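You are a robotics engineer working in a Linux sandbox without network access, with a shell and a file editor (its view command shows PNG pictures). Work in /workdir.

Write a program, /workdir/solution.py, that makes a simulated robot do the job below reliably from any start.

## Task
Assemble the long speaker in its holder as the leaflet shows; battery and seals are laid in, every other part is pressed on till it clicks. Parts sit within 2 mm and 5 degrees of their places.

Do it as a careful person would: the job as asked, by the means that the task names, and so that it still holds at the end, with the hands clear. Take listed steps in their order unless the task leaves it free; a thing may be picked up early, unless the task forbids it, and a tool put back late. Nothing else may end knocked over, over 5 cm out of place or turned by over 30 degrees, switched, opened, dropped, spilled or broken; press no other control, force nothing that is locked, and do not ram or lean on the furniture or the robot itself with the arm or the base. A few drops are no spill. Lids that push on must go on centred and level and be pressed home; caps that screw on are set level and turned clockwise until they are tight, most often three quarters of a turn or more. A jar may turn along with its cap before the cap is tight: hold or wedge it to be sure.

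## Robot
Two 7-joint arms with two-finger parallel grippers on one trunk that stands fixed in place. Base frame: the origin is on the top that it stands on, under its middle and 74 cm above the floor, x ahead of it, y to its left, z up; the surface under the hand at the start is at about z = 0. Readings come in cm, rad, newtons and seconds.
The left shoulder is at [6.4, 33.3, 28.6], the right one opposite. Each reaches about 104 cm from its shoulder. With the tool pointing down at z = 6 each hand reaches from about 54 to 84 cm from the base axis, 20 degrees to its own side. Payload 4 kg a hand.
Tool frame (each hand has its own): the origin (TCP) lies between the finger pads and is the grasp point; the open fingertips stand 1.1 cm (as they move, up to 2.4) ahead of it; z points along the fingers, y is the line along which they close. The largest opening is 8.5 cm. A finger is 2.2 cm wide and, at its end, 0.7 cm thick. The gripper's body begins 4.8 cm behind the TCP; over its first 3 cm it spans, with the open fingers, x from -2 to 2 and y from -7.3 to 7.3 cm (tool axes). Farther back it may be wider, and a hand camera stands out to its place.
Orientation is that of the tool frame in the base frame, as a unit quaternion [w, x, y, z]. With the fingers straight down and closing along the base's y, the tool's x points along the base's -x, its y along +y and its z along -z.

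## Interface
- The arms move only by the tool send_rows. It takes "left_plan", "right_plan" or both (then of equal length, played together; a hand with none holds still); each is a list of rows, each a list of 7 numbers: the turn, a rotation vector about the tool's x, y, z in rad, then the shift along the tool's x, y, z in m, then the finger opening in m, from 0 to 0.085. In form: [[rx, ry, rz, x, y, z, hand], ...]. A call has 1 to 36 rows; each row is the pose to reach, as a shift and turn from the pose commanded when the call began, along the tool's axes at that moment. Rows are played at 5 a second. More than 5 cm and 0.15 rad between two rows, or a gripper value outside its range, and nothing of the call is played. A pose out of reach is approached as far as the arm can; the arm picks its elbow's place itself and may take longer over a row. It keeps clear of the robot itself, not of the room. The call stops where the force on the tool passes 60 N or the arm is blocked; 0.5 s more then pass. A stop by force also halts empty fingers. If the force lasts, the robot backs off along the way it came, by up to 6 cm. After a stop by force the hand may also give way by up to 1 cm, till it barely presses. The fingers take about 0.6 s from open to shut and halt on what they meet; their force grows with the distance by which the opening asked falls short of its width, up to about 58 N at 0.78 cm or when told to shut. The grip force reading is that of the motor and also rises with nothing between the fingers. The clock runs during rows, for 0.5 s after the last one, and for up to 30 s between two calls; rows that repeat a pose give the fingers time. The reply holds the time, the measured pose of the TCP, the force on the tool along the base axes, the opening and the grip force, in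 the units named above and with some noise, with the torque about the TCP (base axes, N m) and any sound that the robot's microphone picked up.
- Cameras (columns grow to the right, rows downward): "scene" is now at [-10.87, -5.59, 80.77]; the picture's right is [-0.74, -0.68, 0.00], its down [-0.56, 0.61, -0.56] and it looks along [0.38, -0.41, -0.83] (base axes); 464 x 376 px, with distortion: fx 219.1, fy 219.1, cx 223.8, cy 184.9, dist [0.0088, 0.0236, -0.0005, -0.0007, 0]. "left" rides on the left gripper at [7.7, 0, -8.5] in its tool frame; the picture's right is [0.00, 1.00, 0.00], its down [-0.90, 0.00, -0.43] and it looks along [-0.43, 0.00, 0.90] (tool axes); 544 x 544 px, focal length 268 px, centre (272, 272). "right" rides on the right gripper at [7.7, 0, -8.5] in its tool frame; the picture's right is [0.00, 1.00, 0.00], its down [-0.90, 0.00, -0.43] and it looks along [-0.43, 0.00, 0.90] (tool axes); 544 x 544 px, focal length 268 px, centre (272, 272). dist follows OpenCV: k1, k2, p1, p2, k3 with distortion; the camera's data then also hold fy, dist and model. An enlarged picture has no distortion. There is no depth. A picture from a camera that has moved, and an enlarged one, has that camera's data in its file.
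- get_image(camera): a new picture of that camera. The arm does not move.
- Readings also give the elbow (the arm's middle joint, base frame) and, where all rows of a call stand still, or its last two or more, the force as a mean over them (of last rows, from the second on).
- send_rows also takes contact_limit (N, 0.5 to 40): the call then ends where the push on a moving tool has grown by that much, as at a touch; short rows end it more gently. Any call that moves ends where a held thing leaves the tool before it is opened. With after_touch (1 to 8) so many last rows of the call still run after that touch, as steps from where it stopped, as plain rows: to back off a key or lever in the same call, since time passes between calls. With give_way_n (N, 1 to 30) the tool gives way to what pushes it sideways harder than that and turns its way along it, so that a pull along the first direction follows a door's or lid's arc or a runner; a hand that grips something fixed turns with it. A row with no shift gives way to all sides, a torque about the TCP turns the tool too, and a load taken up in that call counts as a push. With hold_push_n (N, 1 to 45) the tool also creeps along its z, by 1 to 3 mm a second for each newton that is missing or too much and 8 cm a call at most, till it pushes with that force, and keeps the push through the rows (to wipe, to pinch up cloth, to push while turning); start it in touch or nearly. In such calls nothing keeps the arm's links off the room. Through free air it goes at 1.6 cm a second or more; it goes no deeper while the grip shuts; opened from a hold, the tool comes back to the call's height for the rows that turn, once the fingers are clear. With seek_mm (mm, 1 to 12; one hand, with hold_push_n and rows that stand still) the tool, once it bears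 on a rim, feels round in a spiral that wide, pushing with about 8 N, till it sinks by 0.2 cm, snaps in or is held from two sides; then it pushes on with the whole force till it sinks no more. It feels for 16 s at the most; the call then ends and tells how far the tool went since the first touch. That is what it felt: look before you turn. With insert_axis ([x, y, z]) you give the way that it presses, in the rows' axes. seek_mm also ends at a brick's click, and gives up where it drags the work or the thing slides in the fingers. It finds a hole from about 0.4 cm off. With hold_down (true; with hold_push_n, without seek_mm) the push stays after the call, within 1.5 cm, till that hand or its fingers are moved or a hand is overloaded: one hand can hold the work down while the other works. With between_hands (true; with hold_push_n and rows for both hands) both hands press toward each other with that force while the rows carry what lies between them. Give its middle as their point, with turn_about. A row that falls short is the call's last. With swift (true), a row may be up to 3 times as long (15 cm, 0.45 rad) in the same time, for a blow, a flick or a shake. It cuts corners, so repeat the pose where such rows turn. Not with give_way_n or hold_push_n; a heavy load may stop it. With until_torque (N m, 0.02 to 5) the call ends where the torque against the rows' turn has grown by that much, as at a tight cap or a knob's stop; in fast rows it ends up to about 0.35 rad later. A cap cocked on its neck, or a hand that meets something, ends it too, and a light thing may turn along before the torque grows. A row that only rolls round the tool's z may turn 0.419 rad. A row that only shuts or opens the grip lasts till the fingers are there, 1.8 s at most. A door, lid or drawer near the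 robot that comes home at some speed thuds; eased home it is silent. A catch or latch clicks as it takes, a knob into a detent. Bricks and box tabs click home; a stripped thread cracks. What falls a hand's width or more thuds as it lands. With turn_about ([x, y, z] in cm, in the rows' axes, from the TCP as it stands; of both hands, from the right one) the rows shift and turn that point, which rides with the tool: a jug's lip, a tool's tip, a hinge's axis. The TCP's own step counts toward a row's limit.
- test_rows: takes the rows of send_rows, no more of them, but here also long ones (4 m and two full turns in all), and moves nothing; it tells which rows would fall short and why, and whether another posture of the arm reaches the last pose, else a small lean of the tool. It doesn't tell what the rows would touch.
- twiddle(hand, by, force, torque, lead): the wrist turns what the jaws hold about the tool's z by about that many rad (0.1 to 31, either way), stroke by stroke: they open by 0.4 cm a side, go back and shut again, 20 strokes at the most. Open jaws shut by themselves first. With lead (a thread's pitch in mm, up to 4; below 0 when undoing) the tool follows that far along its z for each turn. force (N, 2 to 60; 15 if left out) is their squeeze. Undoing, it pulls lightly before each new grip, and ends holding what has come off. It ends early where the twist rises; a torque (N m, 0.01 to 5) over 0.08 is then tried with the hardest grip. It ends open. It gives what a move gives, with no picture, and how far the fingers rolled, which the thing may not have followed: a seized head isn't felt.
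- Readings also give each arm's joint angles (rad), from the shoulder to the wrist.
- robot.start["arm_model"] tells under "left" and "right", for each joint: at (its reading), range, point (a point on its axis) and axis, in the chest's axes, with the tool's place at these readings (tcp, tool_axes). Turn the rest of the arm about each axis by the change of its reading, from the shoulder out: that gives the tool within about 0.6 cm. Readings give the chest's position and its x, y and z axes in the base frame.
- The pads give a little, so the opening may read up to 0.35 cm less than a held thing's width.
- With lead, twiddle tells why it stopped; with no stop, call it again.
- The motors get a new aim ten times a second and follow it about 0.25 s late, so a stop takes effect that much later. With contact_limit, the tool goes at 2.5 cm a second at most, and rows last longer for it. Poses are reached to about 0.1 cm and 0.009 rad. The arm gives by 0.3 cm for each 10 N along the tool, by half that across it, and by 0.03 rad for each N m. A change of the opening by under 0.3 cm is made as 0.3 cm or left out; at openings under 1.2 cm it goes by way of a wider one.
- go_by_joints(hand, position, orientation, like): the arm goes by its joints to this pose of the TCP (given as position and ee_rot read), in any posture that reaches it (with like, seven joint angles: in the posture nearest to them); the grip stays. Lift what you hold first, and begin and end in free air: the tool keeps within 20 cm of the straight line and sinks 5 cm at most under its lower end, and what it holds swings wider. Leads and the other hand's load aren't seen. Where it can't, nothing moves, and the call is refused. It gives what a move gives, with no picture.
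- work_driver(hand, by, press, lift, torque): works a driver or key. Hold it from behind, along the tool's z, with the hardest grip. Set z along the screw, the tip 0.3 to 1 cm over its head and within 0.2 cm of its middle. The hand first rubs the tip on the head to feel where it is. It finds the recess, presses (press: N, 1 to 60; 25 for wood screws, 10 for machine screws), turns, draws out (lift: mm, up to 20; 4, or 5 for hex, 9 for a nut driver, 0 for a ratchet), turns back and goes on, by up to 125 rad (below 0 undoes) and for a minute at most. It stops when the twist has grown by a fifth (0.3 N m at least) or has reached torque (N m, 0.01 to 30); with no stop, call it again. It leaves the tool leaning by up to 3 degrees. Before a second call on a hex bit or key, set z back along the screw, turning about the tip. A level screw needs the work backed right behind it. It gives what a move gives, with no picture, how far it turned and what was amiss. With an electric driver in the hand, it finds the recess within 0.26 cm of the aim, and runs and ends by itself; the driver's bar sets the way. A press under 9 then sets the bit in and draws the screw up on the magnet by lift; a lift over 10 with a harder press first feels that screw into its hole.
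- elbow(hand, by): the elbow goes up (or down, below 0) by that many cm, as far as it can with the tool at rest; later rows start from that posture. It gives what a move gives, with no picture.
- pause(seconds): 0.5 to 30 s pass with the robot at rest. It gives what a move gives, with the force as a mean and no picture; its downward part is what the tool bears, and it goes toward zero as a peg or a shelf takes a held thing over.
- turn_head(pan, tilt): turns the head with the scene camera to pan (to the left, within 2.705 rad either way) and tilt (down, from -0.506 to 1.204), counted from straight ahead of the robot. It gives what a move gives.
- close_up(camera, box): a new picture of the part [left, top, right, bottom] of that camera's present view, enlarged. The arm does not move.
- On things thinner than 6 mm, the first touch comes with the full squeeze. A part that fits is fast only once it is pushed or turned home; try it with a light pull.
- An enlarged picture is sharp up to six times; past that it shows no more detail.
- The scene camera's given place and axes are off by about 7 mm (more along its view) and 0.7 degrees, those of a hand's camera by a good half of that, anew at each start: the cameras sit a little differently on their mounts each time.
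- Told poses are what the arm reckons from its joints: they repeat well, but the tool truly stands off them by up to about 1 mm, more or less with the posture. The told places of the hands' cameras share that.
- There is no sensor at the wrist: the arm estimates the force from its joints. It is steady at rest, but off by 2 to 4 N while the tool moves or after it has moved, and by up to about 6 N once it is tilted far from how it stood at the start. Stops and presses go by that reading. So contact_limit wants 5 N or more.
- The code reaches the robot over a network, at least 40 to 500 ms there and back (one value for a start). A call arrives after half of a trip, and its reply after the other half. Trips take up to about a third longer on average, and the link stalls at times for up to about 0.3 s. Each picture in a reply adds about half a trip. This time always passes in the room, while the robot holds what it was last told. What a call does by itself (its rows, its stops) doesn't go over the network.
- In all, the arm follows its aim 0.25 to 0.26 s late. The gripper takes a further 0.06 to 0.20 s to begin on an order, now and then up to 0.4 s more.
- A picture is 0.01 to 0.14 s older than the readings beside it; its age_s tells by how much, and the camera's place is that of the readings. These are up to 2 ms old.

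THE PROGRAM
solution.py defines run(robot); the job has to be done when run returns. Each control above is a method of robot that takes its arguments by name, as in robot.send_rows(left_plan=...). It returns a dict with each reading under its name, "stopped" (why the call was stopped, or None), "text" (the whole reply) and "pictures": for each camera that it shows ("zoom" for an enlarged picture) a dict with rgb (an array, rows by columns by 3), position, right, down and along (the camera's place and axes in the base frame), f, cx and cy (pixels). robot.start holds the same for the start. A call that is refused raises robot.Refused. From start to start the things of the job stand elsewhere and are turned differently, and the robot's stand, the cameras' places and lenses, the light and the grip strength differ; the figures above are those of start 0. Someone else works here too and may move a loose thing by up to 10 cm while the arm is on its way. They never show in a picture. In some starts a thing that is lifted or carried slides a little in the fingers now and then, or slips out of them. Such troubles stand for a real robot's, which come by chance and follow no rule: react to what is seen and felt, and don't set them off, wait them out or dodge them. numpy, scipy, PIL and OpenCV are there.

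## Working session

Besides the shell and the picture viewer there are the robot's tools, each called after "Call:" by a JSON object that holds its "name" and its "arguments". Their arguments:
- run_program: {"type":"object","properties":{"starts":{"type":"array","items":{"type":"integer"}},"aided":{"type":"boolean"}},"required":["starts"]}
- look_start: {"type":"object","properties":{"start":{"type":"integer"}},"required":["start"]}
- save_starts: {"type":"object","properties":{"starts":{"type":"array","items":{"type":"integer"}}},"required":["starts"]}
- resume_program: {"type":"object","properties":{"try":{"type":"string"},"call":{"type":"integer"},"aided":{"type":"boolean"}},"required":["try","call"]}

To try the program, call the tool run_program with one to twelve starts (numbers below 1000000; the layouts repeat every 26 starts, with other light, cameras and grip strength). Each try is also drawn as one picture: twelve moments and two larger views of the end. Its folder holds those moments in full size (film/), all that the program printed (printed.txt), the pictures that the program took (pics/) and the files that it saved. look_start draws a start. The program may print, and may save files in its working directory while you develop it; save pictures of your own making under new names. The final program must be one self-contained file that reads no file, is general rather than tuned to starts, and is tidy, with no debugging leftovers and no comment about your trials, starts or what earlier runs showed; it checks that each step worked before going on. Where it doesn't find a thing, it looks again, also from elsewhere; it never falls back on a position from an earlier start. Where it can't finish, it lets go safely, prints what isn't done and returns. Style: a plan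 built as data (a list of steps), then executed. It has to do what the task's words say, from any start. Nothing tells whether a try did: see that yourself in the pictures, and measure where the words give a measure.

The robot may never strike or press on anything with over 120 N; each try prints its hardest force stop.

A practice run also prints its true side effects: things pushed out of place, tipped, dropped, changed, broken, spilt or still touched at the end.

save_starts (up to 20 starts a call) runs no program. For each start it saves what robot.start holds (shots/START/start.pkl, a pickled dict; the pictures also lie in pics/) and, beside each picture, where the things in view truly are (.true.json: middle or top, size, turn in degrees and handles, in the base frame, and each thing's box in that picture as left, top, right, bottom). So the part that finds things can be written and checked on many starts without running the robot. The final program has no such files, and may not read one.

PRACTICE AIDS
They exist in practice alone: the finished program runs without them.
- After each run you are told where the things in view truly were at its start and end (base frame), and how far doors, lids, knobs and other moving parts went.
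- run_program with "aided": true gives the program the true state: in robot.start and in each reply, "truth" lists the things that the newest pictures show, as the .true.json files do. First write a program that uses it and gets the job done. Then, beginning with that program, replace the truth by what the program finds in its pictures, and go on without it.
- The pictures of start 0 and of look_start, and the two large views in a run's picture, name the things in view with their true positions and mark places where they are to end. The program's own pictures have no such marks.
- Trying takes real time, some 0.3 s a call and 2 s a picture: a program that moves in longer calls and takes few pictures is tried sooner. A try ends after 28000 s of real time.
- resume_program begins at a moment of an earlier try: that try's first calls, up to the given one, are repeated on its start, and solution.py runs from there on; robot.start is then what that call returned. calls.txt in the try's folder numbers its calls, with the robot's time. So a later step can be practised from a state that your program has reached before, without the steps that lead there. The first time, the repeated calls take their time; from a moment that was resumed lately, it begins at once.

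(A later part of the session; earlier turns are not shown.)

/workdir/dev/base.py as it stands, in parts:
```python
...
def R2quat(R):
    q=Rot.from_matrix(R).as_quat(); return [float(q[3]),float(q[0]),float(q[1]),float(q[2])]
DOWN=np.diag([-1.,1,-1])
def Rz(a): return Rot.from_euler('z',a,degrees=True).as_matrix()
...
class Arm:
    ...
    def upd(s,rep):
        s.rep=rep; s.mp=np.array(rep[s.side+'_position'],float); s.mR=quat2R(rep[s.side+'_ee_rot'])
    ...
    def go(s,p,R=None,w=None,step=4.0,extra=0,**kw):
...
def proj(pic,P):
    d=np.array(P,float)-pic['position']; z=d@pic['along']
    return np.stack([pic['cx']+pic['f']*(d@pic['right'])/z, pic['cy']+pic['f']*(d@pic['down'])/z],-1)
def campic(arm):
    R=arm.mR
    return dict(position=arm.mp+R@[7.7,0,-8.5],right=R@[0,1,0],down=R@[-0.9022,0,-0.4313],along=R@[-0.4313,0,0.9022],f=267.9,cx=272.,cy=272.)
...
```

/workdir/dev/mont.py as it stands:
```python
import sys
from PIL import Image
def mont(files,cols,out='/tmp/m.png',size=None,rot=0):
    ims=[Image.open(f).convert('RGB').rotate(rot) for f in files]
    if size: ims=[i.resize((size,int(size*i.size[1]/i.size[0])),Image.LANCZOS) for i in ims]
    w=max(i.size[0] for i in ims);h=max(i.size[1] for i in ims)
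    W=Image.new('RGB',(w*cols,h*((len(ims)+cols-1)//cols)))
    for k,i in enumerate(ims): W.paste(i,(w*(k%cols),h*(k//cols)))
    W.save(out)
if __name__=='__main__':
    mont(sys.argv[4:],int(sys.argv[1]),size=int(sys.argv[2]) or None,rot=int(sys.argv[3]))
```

View /tmp/m1.png

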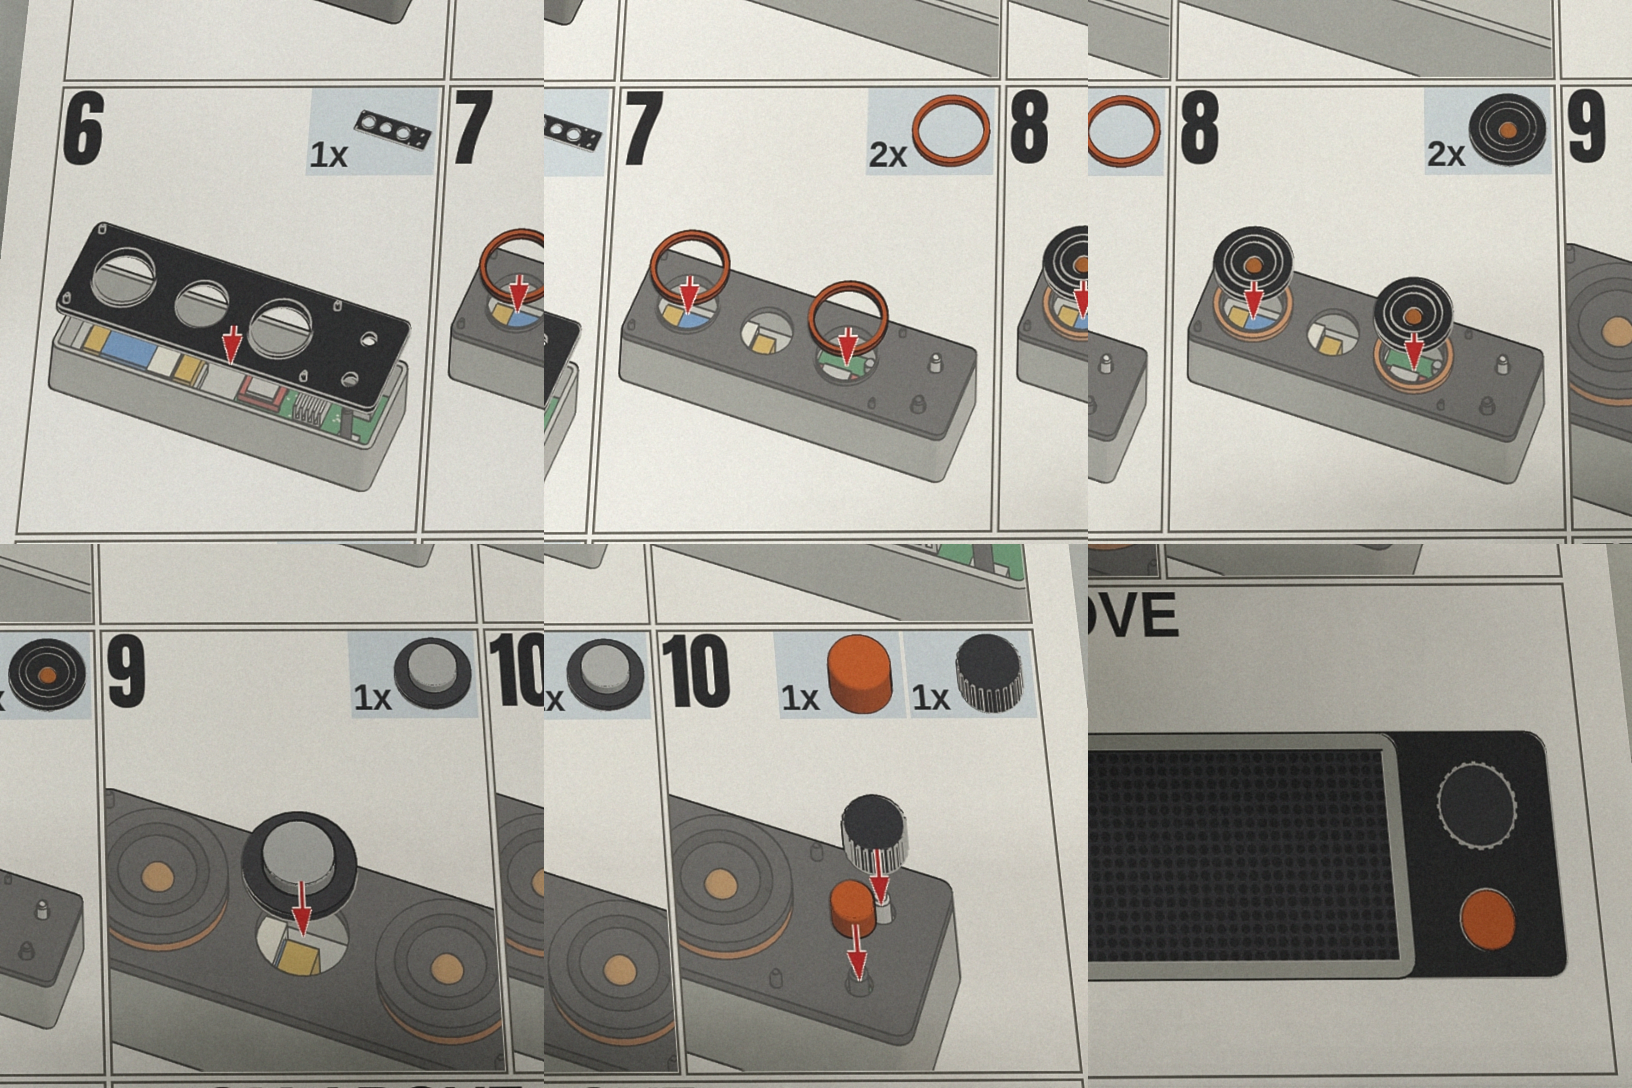

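View /tmp/m2.png

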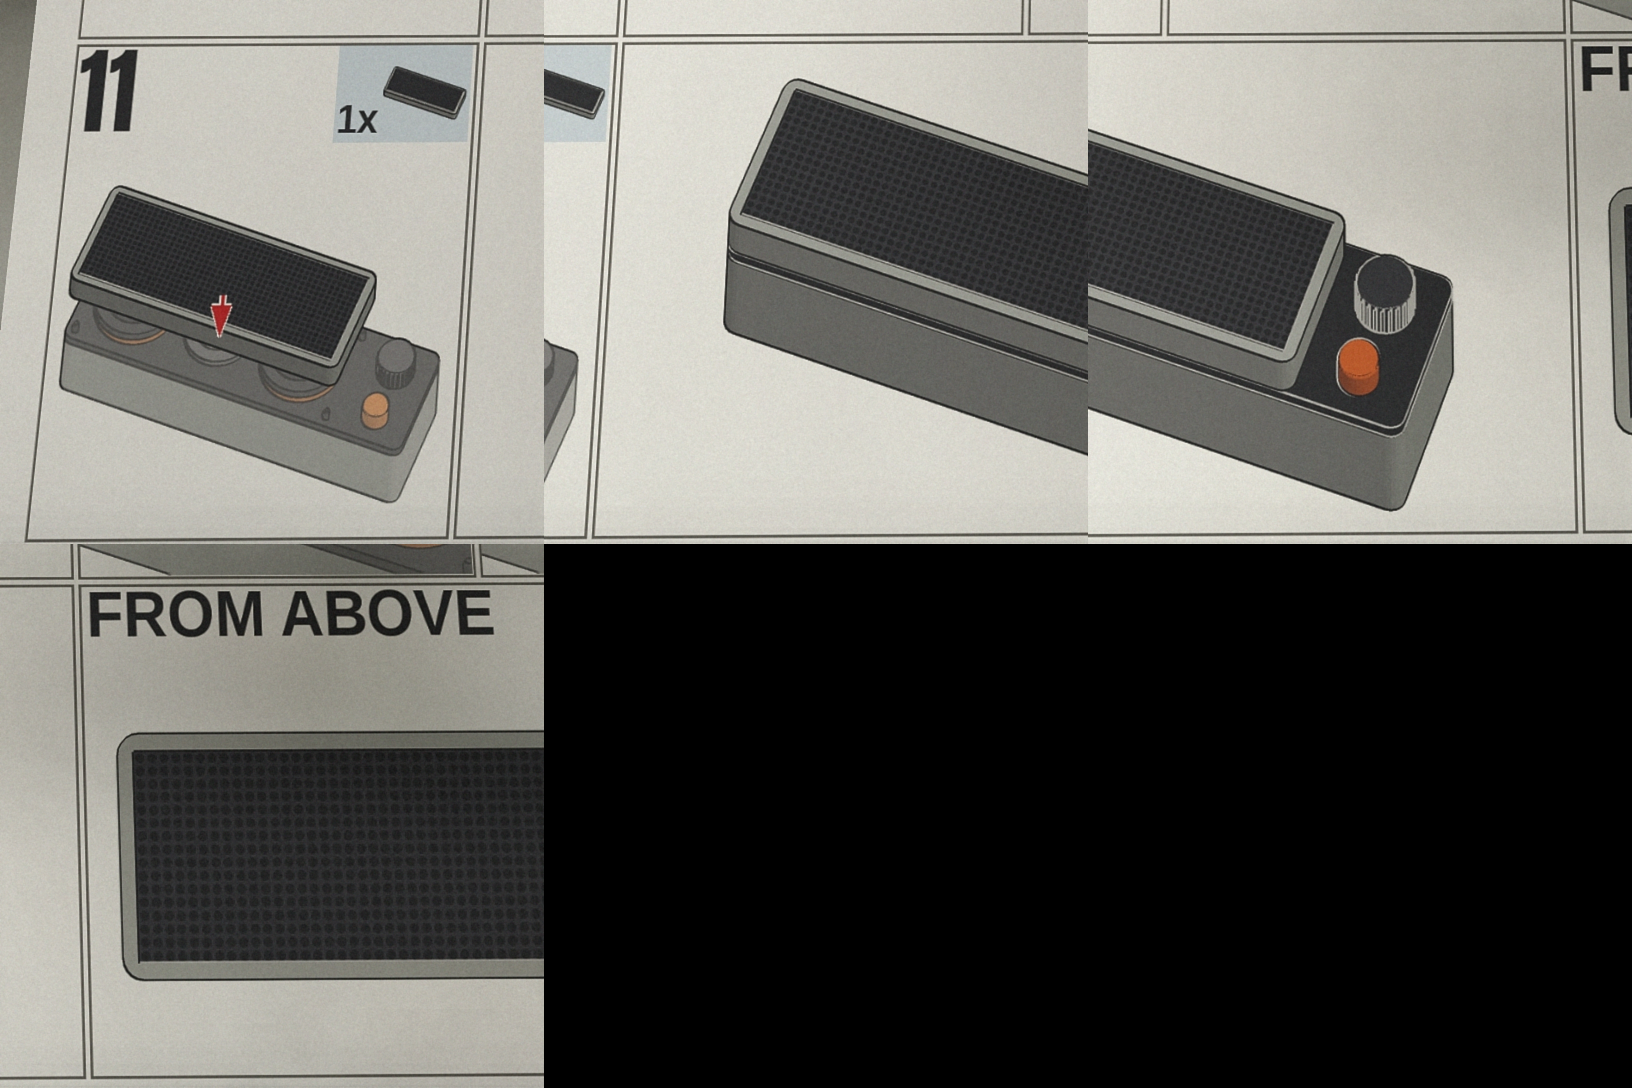

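View /tmp/m.png

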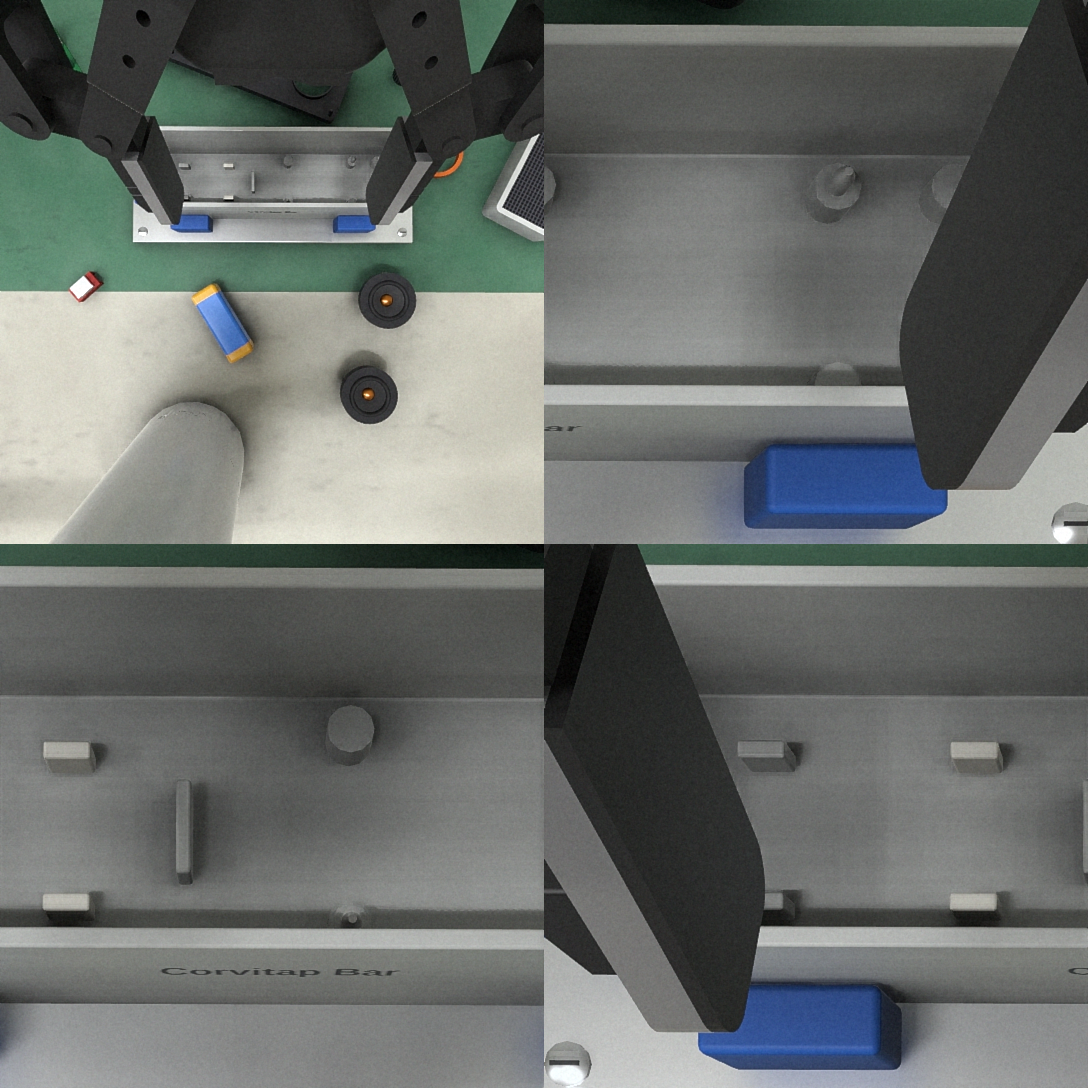

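```bash
cd /workdir
python3 -c "
import json,pickle,numpy as np
np.set_printoptions(precision=3,suppress=True,linewidth=200)
from scipy.spatial.transform import Rotation as Rot
def q2R(q): return Rot.from_quat([q[1],q[2],q[3],q[0]]).as_matrix()
for i in range(28):
    s=pickle.load(open(f'shots/{i}/start.pkl','rb'))
    d={}
    for c in ['right','left','scene']:
        t=json.load(open(f'shots/{i}/pics/000_{c}.true.json'))
        for x in t['things']: d[(x['name'],tuple(x['centre']))]=x
    sh=None
    for k in d:
        if k[0]=='header card': sh=np.array(k[1][:2])-[7.5,31.2]
    for k in d:
        if 'shell' in k[0]: sh=np.array(k[1][:2])
    if sh is None: sh=np.array([19,-10.])
    p=s['pictures']['right']; R=q2R(s['right_ee_rot'])
    hard=[]
    for k in d:
        if any(w in k[0] for w in ['card','divider','speaker','leaflet','shell']): continue
        dr=np.hypot(k[1][0]-6,k[1][1]+33); dl=np.hypot(k[1][0]-6,k[1][1]-33)
        if dr<24.5: hard.append(f'{k[0].split()[-1]} {dr:.0f}/{dl:.0f}')
    print(i,sh,R.T@(p['position']-s['right_position']),p['f'],'dist' in p,s['pictures']['scene']['f'],s['pictures']['scene']['rgb'].shape,hard)
"

```

```text
0 [ 29. -40.] [ 7.65  0.06 -8.44] 267.9 False 219.1 (376, 464, 3) ['pack 12/70', 'seal 18/84', 'clip 19/48', 'driver 18/80']
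1 [ 29. -40.] [ 7.75  -0.001 -8.44 ] 267.9 False 199.7 (376, 464, 3) ['clip 13/66', 'driver 20/85', 'driver 15/77']
2 [ 29. -40.] [ 7.676  0.065 -8.431] 267.9 False 219.3 (376, 464, 3) ['pack 15/59', 'baffle 22/49', 'driver 11/69']
3 [ 29. -40.] [ 7.644  0.037 -8.449] 267.9 False 187.7 (376, 464, 3) ['pack 18/57', 'clip 9/66', 'driver 12/76']
4 [ 29. -40.] [ 7.7   0.05 -8.44] 267.9 False 216.9 (376, 464, 3) ['pack 12/72', 'module 14/63', 'disc 23/86']
5 [ 19. -10.] [ 7.69   0.092 -8.43 ] 267.9 False 231.4 (376, 464, 3) ['seal 12/64', 'driver 14/77', 'disc 13/54', 'knob 10/56', 'grille 21/74']
6 [ 19. -10.] [ 7.673 -0.055 -8.455] 267.9 False 173.0 (376, 464, 3) ['seal 10/63', 'driver 18/63', 'driver 23/78', 'knob 18/71', 'grille 18/48']
7 [ 29. -50.] [ 7.72   0.019 -8.41 ] 267.9 False 184.8 (376, 464, 3) ['pack 13/64', 'board 24/64', 'module 14/78', 'driver 24/88']
8 [ 19. -10.] [ 7.58  0.02 -8.43] 267.9 False 179.4 (376, 464, 3) ['seal 21/83', 'driver 19/54', 'driver 16/58', 'knob 22/44', 'grille 24/65']
9 [ 29. -50.] [ 7.643  0.033 -8.465] 267.9 False 178.3 (376, 464, 3) ['pack 21/69', 'seal 22/87', 'clip 14/65', 'board 16/79']
10 [ 29. -40.] [ 7.667  0.07  -8.395] 267.9 False 218.0 (376, 464, 3) ['pack 14/60', 'clip 17/67', 'board 19/48']
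11 [ 29. -40.] [ 7.67   0.065 -8.44 ] 267.9 False 232.8 (376, 464, 3) ['pack 19/48', 'clip 24/86', 'board 23/60', 'module 22/51', 'disc 23/88', 'grille 11/70']
12 [ 29. -40.] [ 7.71  -0.058 -8.42 ] 267.9 False 242.5 (376, 464, 3) ['seal 10/74', 'board 23/57', 'module 9/60', 'driver 17/82']
13 [ 29. -50.] [ 7.637 -0.007 -8.445] 267.9 False 217.5 (376, 464, 3) ['pack 22/67', 'clip 13/70', 'board 16/80']
14 [ 29. -40.] [ 7.63 -0.01 -8.43] 267.9 False 240.4 (376, 464, 3) ['clip 22/83', 'board 12/68', 'knob 16/80']
15 [ 29. -40.] [ 7.66  0.03 -8.42] 267.9 False 173.4 (376, 464, 3) ['pack 12/70']
16 [19. 10.] [ 7.7   -0.068 -8.42 ] 267.9 False 182.9 (376, 464, 3) ['seal 23/53', 'seal 13/65', 'driver 18/48', 'disc 24/44']
17 [ 29. -40.] [ 7.63  -0.022 -8.43 ] 267.9 False 176.3 (376, 464, 3) ['pack 10/67', 'board 12/56', 'driver 13/76']
18 [ 29. -40.] [ 7.69  0.08 -8.45] 267.9 False 176.0 (376, 464, 3) ['pack 17/53', 'seal 12/69', 'clip 20/59']
19 [ 19. -20.] [ 7.64 -0.05 -8.39] 267.9 False 239.5 (376, 464, 3) ['pack 22/45', 'seal 11/55', 'module 20/46', 'disc 20/79']
20 [ 29. -45.] [ 7.64 -0.05 -8.42] 267.9 False 194.0 (376, 464, 3) ['pack 23/57', 'clip 21/65', 'board 15/56']
21 [19. 10.] [ 7.637  0.018 -8.415] 267.9 False 214.8 (376, 464, 3) ['seal 20/48', 'grille 17/61']
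22 [ 24. -35.] [ 7.73 -0.07 -8.45] 267.9 False 204.3 (376, 464, 3) ['pack 24/55', 'seal 15/78', 'driver 11/70']
23 [ 24. -40.] [ 7.703  0.042 -8.435] 267.9 False 233.7 (376, 464, 3) ['pack 13/60', 'seal 18/83', 'board 23/62', 'module 8/70', 'disc 23/89']
24 [ 19. -10.] [ 7.66   0.105 -8.41 ] 267.9 False 232.1 (376, 464, 3) ['pack 18/83', 'clip 12/55', 'module 8/68']
25 [ 29. -40.] [ 7.643 -0.052 -8.455] 267.9 False 173.6 (376, 464, 3) ['pack 21/55', 'clip 14/62', 'driver 23/89']
26 [ 29. -40.] [ 7.738 -0.1   -8.425] 267.9 False 219.7 (376, 464, 3) ['pack 12/70', 'seal 18/84', 'clip 19/48', 'driver 18/80']
27 [ 29. -40.] [ 7.6   -0.038 -8.42 ] 267.9 False 172.0 (376, 464, 3) ['driver 20/85']
```

```bash
cd /workdir; cat > /tmp/t.py <<'EOF'
import pickle,numpy as np
np.set_printoptions(precision=3,suppress=True,linewidth=200)
from scipy.spatial.transform import Rotation as Rot
for st in [0,5,16]:
  s=pickle.load(open(f'shots/{st}/start.pkl','rb'))
  for side in ['left','right']:
    m=s['arm_model'][side]
    R=np.eye(3);t=np.zeros(3)
    out=[]
    for a,p,q in zip(m['axis'],m['point'],m['at']):
        a=np.array(a);p=np.array(p)
        out.append(np.r_[R@p+t+s['chest position'],R@a])
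        Rj=Rot.from_rotvec(-q*a/np.linalg.norm(a)).as_matrix()
        t=t+R@(p-Rj@p);R=R@Rj
    print(side);print(np.array(out));print(R@m['tcp']+t+s['chest position'],(R@np.array(m['tool_axes']).T).ravel())
EOF
python3 /tmp/t.py
```

```text
left
[[  6.01   33.01   15.75    0.      0.     -1.   ]
 [  6.012  33.55   28.58   -0.      1.      0.   ]
 [  6.008  34.182  49.619  -0.      0.      1.   ]
 [  6.008  33.549  70.662   0.      1.     -0.   ]
 [  6.008  32.914  91.496  -0.      0.      1.   ]
 [  6.012  32.898 102.089  -0.      1.     -0.   ]
 [  6.009  32.88  118.829  -0.      0.      1.   ]]
[  6.015  32.885 133.039] [-1.  0. -0. -0. -1.  0. -0.  0.  1.]
right
[[  6.01  -32.99   15.75    0.      0.      1.   ]
 [  6.007 -33.531  28.58    0.      1.      0.   ]
 [  6.01  -34.165  49.626   0.      0.     -1.   ]
 [  6.011 -33.526  70.656   0.      1.     -0.   ]
 [  6.01  -32.887  91.496  -0.     -0.     -1.   ]
 [  6.005 -32.872 102.094   0.      1.      0.   ]
 [  6.009 -32.85  118.844  -0.      0.     -1.   ]]
[  6.    -32.852 133.044] [-1. -0.  0.  0. -1. -0.  0. -0.  1.]
left
[[  6.02   32.98   15.74    0.      0.     -1.   ]
 [  6.019  33.519  28.57    0.      1.      0.   ]
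 [  6.017  34.154  49.604  -0.      0.      1.   ]
 [  6.018  33.514  70.648   0.      1.     -0.   ]
 [  6.012  32.882  91.49    0.      0.      1.   ]
 [  6.02   32.868 102.087  -0.      1.     -0.   ]
 [  6.018  32.845 118.827   0.     -0.      1.   ]]
[  6.019  32.836 133.037] [-1. -0.  0.  0. -1. -0.  0. -0.  1.]
right
[[  6.02  -33.02   15.74    0.      0.      1.   ]
 [  6.024 -33.559  28.57    0.      1.      0.   ]
 [  6.022 -34.195  49.607   0.      0.     -1.   ]
 [  6.026 -33.559  70.646   0.      1.      0.   ]
 [  6.027 -32.924  91.485  -0.      0.     -1.   ]
 [  6.024 -32.904 102.08   -0.      1.      0.   ]
 [  6.03  -32.895 118.83   -0.      0.     -1.   ]]
[  6.036 -32.901 133.03 ] [-1.  0.  0. -0. -1. -0.  0. -0.  1.]
left
[[  5.98   33.01   15.75    0.      0.     -1.   ]
 [  5.981  33.55   28.58    0.      1.      0.   ]
 [  5.978  34.182  49.621   0.      0.      1.   ]
 [  5.984  33.545  70.664   0.      1.     -0.   ]
 [  5.988  32.905  91.506   0.      0.      1.   ]
 [  5.986  32.897 102.097  -0.      1.     -0.   ]
 [  5.986  32.874 118.847   0.      0.      1.   ]]
[  5.982  32.874 133.047] [-1.  0.  0. -0. -1.  0.  0.  0.  1.]
right
[[  5.98  -32.99   15.75    0.      0.      1.   ]
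 [  5.981 -33.532  28.58    0.      1.      0.   ]
 [  5.984 -34.165  49.62    0.      0.     -1.   ]
 [  5.976 -33.524  70.654  -0.      1.      0.   ]
 [  5.969 -32.893  91.497   0.      0.     -1.   ]
 [  5.971 -32.875 102.091  -0.      1.      0.   ]
 [  5.97  -32.855 118.841   0.      0.     -1.   ]]
[  5.975 -32.854 133.041] [-1.  0. -0. -0. -1. -0. -0. -0.  1.]
```

```bash
cd /workdir; cat >> dev/base.py <<'EOF'
SH={'left':np.array([6,33,28.58]),'right':np.array([6,-33,28.58])}
SG={'left':np.array([-1,1,1,1,1,1,1.]),'right':np.array([1,1,-1,1,-1,1,-1.])}
L1,L2,L3=42.08,31.43,30.95
def rz(a): c,s=np.cos(a),np.sin(a); return np.array([[c,-s,0],[s,c,0],[0,0,1]])
def ry(a): c,s=np.cos(a),np.sin(a); return np.array([[c,0,s],[0,1,0],[-s,0,c]])
def ik(side,p,R):
    w=np.array(p)-L3*R[:,2]-SH[side]; d=np.linalg.norm(w)
    c=(d*d-L1*L1-L2*L2)/(2*L1*L2)
    if not np.cos(2.52)<c<np.cos(0.1): return None
    q4=np.arccos(c); az=np.arctan2(w[1],w[0])
    q2=np.arctan2(np.hypot(w[0],w[1]),w[2])-np.arctan2(L2*np.sin(q4),L1+L2*np.cos(q4))
    M=(rz(az)@ry(q2+q4)).T@R@np.diag([-1.,-1,1])
    q6=np.arccos(M[2,2]); q5=np.arctan2(M[1,2],M[0,2]); q7=np.arctan2(M[2,1],-M[2,0])
    q=np.array([az,q2,0,q4,q5,q6,q7])*SG[side]
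    if abs(q[0])>3 or abs(q[5])>2 or abs(q[6])>3.02 or abs(q[4])>3: return None
    return q
def jump(a,p,R):
    q=ik(a.side,p,R)
    if q is None: print('no ik',p); return None
    t=time.time()
    try: r=a.r.go_by_joints(hand=a.side,position=[float(x) for x in p],orientation=R2quat(R),like=[float(x) for x in q])
    except a.r.Refused as e: print('refused',p,e); return None
    a.upd(r); a.p=np.array(p,float); a.R=R
    print('jump',np.round(p,1),np.round(a.mp-p,2),np.round(Rot.from_matrix(a.mR@R.T).as_rotvec(),3),np.round(q,2),r[a.side+'_joint angles'],r['clock'],r['stopped'],round(time.time()-t,1))
    return r
def save(name,pic,arm=None):
    pic=dict(pic)
    if arm is not None: pic['tp']=arm.mp.copy(); pic['tR']=arm.mR.copy(); pic['rep']={k:v for k,v in arm.rep.items() if k!='pictures'}
    pickle.dump(pic,open(name+'.pkl','wb')); Image.fromarray(pic['rgb']).save(name+'.png')
def zoom_at(robot,arm,P,rad,name):
    c=campic(arm); u=proj(c,P); h=min(272,max(45.5,c['f']*rad/((np.array(P)-c['position'])@c['along'])))
    u=np.clip(u,h,544-h)
    r=robot.close_up(camera=arm.side,box=[float(u[0]-h),float(u[1]-h),float(u[0]+h),float(u[1]+h)]); save(name,r['pictures']['zoom'],arm); return r
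def settle(a):
    r=a.r.pause(seconds=0.5); a.upd(r); return r
EOF
cat > dev/e1.py <<'EOF'
def run(robot):
    a=Arm(robot,'right')
    C=np.array([19,10,3.])
    n=0
    for yaw in [20,90,135,180,225,270,320]:
      for off,z in [(0,14),(9,10)]:
        R=Rz(yaw)@DOWN
        p=C-R[:,0]*(7.7-off)*1.0*1; p=C+R[:,0]*(off-7.7); p[2]=z
        if jump(a,p,R) is None: continue
        settle(a)
        zoom_at(robot,a,C,11,f'S{n:02d}'); 
        if off==0 and yaw in (20,180):
            for i,y in enumerate([-6.5,0,6.5]): zoom_at(robot,a,C+[0,y,-1.5],4,f'T{n:02d}_{i}')
        n+=1
    for i,b in enumerate([[60,290,210,440],[334,290,484,440],[190,400,354,544]]):
        r=robot.close_up(camera='right',box=b); save(f'F{i}',r['pictures']['zoom'],a)
    r=robot.get_image(camera='right'); save('F3',r['pictures']['right'],a)
    print(r['text'],a.rep['text'])
EOF
cat dev/base.py dev/e1.py > solution.py
```

```text
(no output)
```

Call:
{"name": "run_program", "arguments": {"starts": [16]}}

```text
start 16: the program ran to its end; ended at 74 s after 52 calls; force stops 0; side effects: none; picture: runs/006_start16/film.png
truly, at the start (base frame, cm): battery pack middle [4.3, 21.7, 0.8], turned -176.0 degrees; orange seal middle [23.1, -17.0, 0.2], turned 167.0 degrees; orange seal middle [18.6, -31.1, 0.2], turned 177.0 degrees; white battery clip middle [18.9, 26.0, 0.7], turned -34.0 degrees; circuit board middle [7.9, 9.9, 2.2], turned -152.0 degrees; red wireless module middle [10.5, 21.9, 0.5], turned -153.0 degrees; black baffle middle [28.0, 23.6, 0.9], turned -80.0 degrees; bar driver middle [-4.6, -10.5, 1.3], turned 37.0 degrees; bar driver middle [4.1, -14.9, 1.3], turned 136.0 degrees; silver bass disc middle [12.9, -10.5, 0.8], turned -4.0 degrees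; ribbed volume knob middle [37.1, -22.3, 0.8], turned 103.0 degrees; orange power button middle [31.9, 8.0, 0.6], turned 32.0 degrees; long grille middle [31.4, -3.9, 0.8], turned -118.0 degrees; leaflet middle [51.9, 14.4, 13.3], turned -90.0 degrees; header card middle [26.5, 41.2, 7.4], turned -180.0 degrees; long grey shell middle [19.0, 10.0, 2.8], turned -90.0 degrees
truly, at the end (base frame, cm): battery pack middle [4.3, 21.7, 0.8], turned -176.0 degrees; orange seal middle [23.1, -17.0, 0.2], turned 167.0 degrees; orange seal middle [18.6, -31.1, 0.2], turned 177.0 degrees; white battery clip middle [18.9, 26.0, 0.7], turned -34.0 degrees; circuit board middle [7.9, 9.9, 2.2], turned -152.0 degrees; red wireless module middle [10.5, 21.9, 0.5], turned -153.0 degrees; black baffle middle [28.0, 23.6, 0.9], turned -80.0 degrees; bar driver middle [-4.6, -10.5, 1.3], turned 37.0 degrees; bar driver middle [4.1, -14.9, 1.3], turned 136.0 degrees; silver bass disc middle [12.9, -10.5, 0.8], turned -4.0 degrees; orange power button middle [31.9, 8.0, 0.6], turned 32.0 degrees; long grille middle [31.4, -3.9, 0.8], turned -118.0 degrees; long grey shell middle [19.0, 10.0, 2.8], turned -90.0 degrees; header card middle [26.5, 41.2, 7.4], turned -180.0 degrees; leaflet middle [51.9, 14.4, 13.3], turned -90.0 degrees; short divider middle [33.6, 50.8, 2.1], turned -180.0 degrees
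1] [-0.001 -0.002  0.004] [ 1.42  0.6  -0.    1.6  -0.    0.94 -2.2 ] [1.421, 0.595, 0.009, 1.602, -0.003, 0.944, -2.194] 32.4 None 2.0
jump [19.9  9.1 10. ] [ 0.   -0.    0.04] [ 0.002 -0.001  0.001] [ 1.25  0.57 -0.    1.82 -0.    0.75 -2.04] [1.255, 0.572, 0.009, 1.817, -0.007, 0.75, -2.026] 35.6 None 1.2
jump [11.3 10.  14. ] [-0.06  0.01  0.01] [ 0.004 -0.004  0.004] [ 1.45  0.49 -0.    1.8  -0.    0.85 -1.45] [1.44, 0.487, -0.014, 1.808, 0.014, 0.843, -1.457] 39.9 None 1.9
jump [20.3 10.  10. ] [0.05 0.03 0.02] [0.    0.    0.002] [ 1.25  0.59 -0.    1.78 -0.    0.77 -1.25] [1.237, 0.592, -0.01, 1.78, 0.007, 0.77, -1.251] 44.9 None 1.1
jump [13.6  4.6 14. ] [0.   0.   0.05] [ 0.003 -0.003  0.002] [ 1.37  0.4  -0.    1.97 -0.    0.78 -0.59] [1.353, 0.396, -0.023, 1.969, 0.016, 0.775, -0.599] 49.4 None 2.1
jump [19.9 10.9 10. ] [ 0.06 -0.01 -0.06] [ 0.001 -0.002  0.   ] [ 1.26  0.6  -0.    1.75 -0.    0.78 -0.48] [1.248, 0.604, -0.017, 1.756, 0.016, 0.78, -0.489] 52.9 None 1.2
jump [19.   2.3 14. ] [ 0.01  0.01 -0.01] [ 0.     0.    -0.003] [ 1.22  0.39 -0.    1.99 -0.    0.77  0.35] [1.208, 0.386, -0.009, 1.99, 0.007, 0.766, 0.347] 58.0 None 2.4
jump [19.  11.3 10. ] [-0.02  0.03  0.  ] [-0.003  0.    -0.003] [ 1.29  0.61 -0.    1.75 -0.    0.79  0.29] [1.272, 0.607, -0.017, 1.747, 0.016, 0.789, 0.271] 61.4 None 1.2
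jump [24.9  5.1 14. ] [-0.02 -0.   -0.01] [ 0.002 -0.001 -0.002] [ 1.11  0.47 -0.    1.83 -0.    0.84  1.33] [1.08, 0.473, -0.04, 1.834, 0.024, 0.833, 1.311] 67.0 None 2.7
jump [18.  10.8 10. ] [-0.07 -0.06 -0.04] [ 0.001 -0.003 -0.002] [ 1.3   0.59 -0.    1.78 -0.    0.77  1.14] [1.271, 0.595, -0.049, 1.777, 0.042, 0.771, 1.101] 70.3 None 1.2
taken clock: 71.5
left_position: [39.12, 49.01, 35.72]
left_ee_rot: [0.001, 0.001, 1.0, 0.001]
left_wrist_force: [-0.2, 0.1, -0.3]
left_mean force: [-0.18, 0.17, -0.18]
left_moment: [-0.02, -0.04, 0.0]
left_width: 8.52
left_grip_force: 0.1
left_joint angles: [-0.021, 0.131, 0.506, 1.569, -0.063, 1.456, -2.609]
left_elbow: [11.8, 33.71, 70.31]
right_position: [17.97, 10.77, 10.01]
right_ee_rot: [0.0, 0.343, 0.939, 0.001]
right_wrist_force: [-0.3, -1.4, 0.5]
right_mean force: [-0.28, -1.34, 0.48]
right_moment: [0.13, -0.04, 0.05]
right_width: 8.52
right_grip_force: 0.1
right_joint angles: [1.267, 0.593, -0.051, 1.778, 0.042, 0.77, 1.103]
right_elbow: [13.5, -10.81, 63.48]
chest position: [-0.02, 0.01, 28.58]
chest axes: [[1.0, 0.0, 0.0], [0.0, 1.0, 0.0], [0.0, 0.0, 1.0]]
head pan, tilt: [-0.068, 1.25]
```

```bash
cd /workdir/runs/006_start16; head -8 printed.txt | cut -c1-250; python3 ../../dev/mont.py 3 0 0 T00*.png T06*.png; cp /tmp/m.png /tmp/m1.png;  python3 ../../dev/mont.py 3 0 0 F?.png S00.png S03.png
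```

```text
jump [26.2 12.6 14. ] [-0.01 -0.01 -0.01] [-0.004 -0.003 -0.003] [ 1.15  0.61 -0.    1.57 -0.    0.96  2.34] [1.161, 0.613, 0.012, 1.569, -0.003, 0.962, 2.339] 2.0 None 1.4
jump [17.8  9.6 10. ] [-0.02  0.01  0.02] [-0.002 -0.002 -0.005] [ 1.3   0.57 -0.    1.82 -0.    0.75  2.19] [1.307, 0.571, 0.01, 1.822, -0.003, 0.749, 2.19] 7.0 None 1.2
jump [19.  17.7 14. ] [-0.03 -0.05 -0.05] [-0.    -0.003  0.003] [ 1.32  0.66 -0.    1.48 -0.    1.   -2.89] [1.325, 0.66, 0.009, 1.48, -0.005, 1.002, -2.883] 24.3 None 9.9
jump [19.   8.7 10. ] [-0.01 -0.03  0.01] [ 0.001 -0.001  0.003] [ 1.27  0.56 -0.    1.84 -0.    0.74 -2.84] [1.278, 0.562, 0.014, 1.841, -0.009, 0.737, -2.827] 27.9 None 1.4
jump [13.6 15.4 14. ] [-0.04  0.01 -0.01] [-0.001 -0.002  0.004] [ 1.42  0.6  -0.    1.6  -0.    0.94 -2.2 ] [1.421, 0.595, 0.009, 1.602, -0.003, 0.944, -2.194] 32.4 None 2.0
jump [19.9  9.1 10. ] [ 0.   -0.    0.04] [ 0.002 -0.001  0.001] [ 1.25  0.57 -0.    1.82 -0.    0.75 -2.04] [1.255, 0.572, 0.009, 1.817, -0.007, 0.75, -2.026] 35.6 None 1.2
jump [11.3 10.  14. ] [-0.06  0.01  0.01] [ 0.004 -0.004  0.004] [ 1.45  0.49 -0.    1.8  -0.    0.85 -1.45] [1.44, 0.487, -0.014, 1.808, 0.014, 0.843, -1.457] 39.9 None 1.9
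jump [20.3 10.  10. ] [0.05 0.03 0.02] [0.    0.    0.002] [ 1.25  0.59 -0.    1.78 -0.    0.77 -1.25] [1.237, 0.592, -0.01, 1.78, 0.007, 0.77, -1.251] 44.9 None 1.1
```

View /tmp/m1.png

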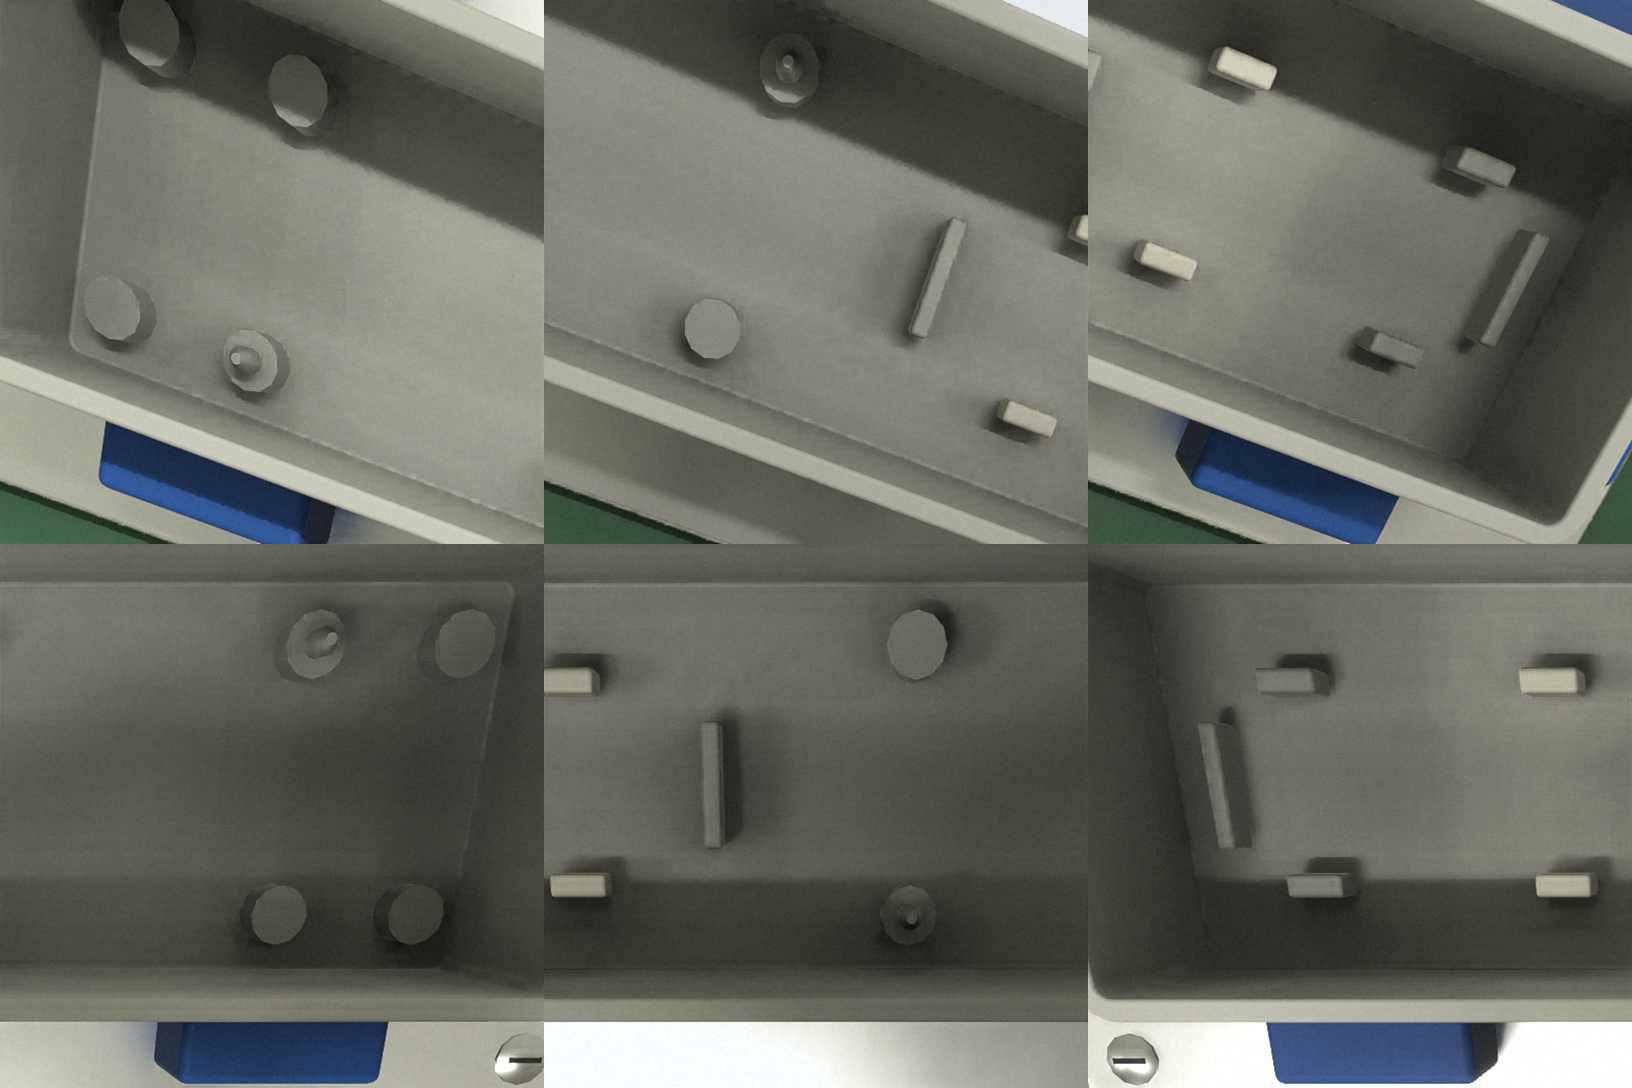

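View /tmp/m.png

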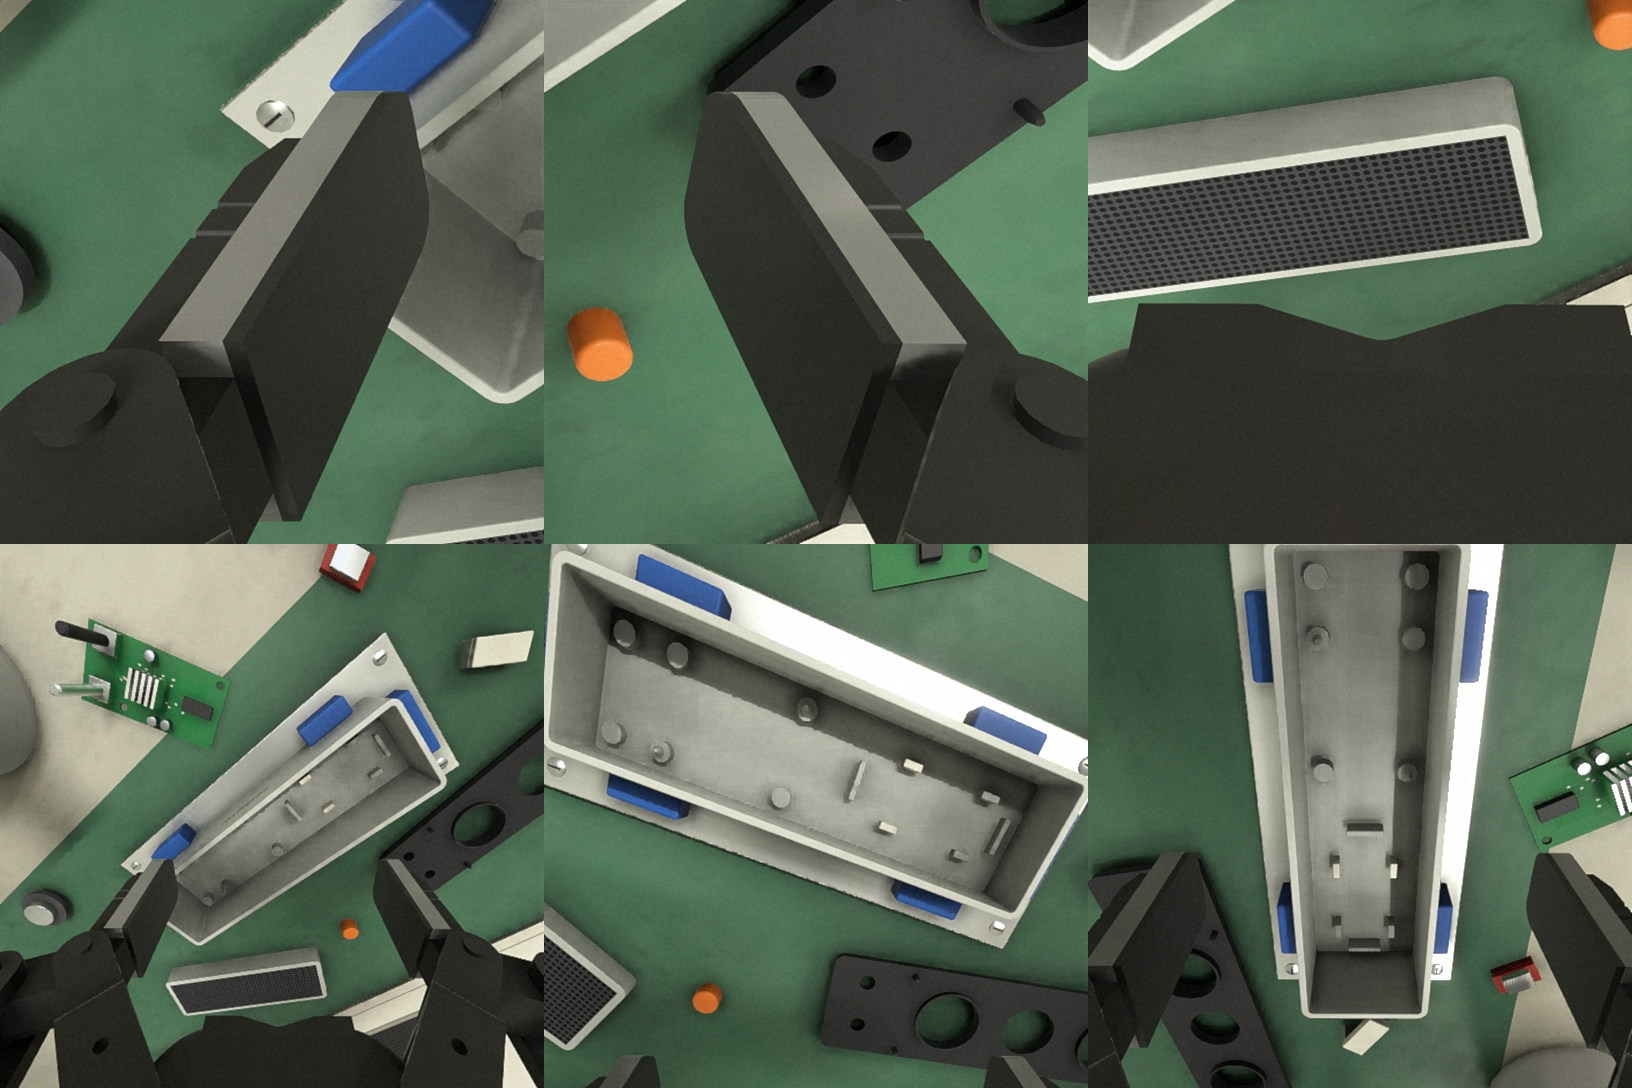

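```bash
cd /workdir; cat > dev/e1.py <<'EOF'
def run(robot):
    a=Arm(robot,'right')
    parts=[('battery',[4.3,21.7,.8],4,-176),('module',[10.5,21.9,.5],2,-153),('clip',[18.9,26,.7],2.2,-34),('baffle',[28,23.6,.9],10.5,-80),('board',[7.9,9.9,1.8],5.2,-152),
      ('button',[31.9,8,.6],1.5,0),('grille',[31.4,-3.9,.8],8.6,-118),('disc',[12.9,-10.5,.8],2.5,0),('knob',[37.1,-22.3,.8],1.7,0),('seal',[23.1,-17,.2],2.8,0),('driver',[-4.6,-10.5,1.3],3,0)]
    for name,C,rad,py in parts:
        C=np.array(C)
        n=0
        for yaw,off,z in [(180,0,8 if rad<5 else 13),(180,15,7.5),(270,15,7.5),(310,13,7.5),(150,13,7.5)]:
            R=Rz(yaw)@DOWN
            p=C+R[:,0]*(off-7.7); p[2]=z
            if p[0]>44 or np.hypot(p[0],p[1])<14 or p[1]>31: continue
            if ik('right',p,R) is None: continue
            a.go(a.p*[1,1,0]+[0,0,16])
            if jump(a,p*[1,1,0]+[0,0,16],R) is None: continue
            a.go(p,extra=1)
            zoom_at(robot,a,C,rad,f'{name}{n}'); n+=1
EOF
cat dev/base.py dev/e1.py > solution.py
```

```text
(no output)
```

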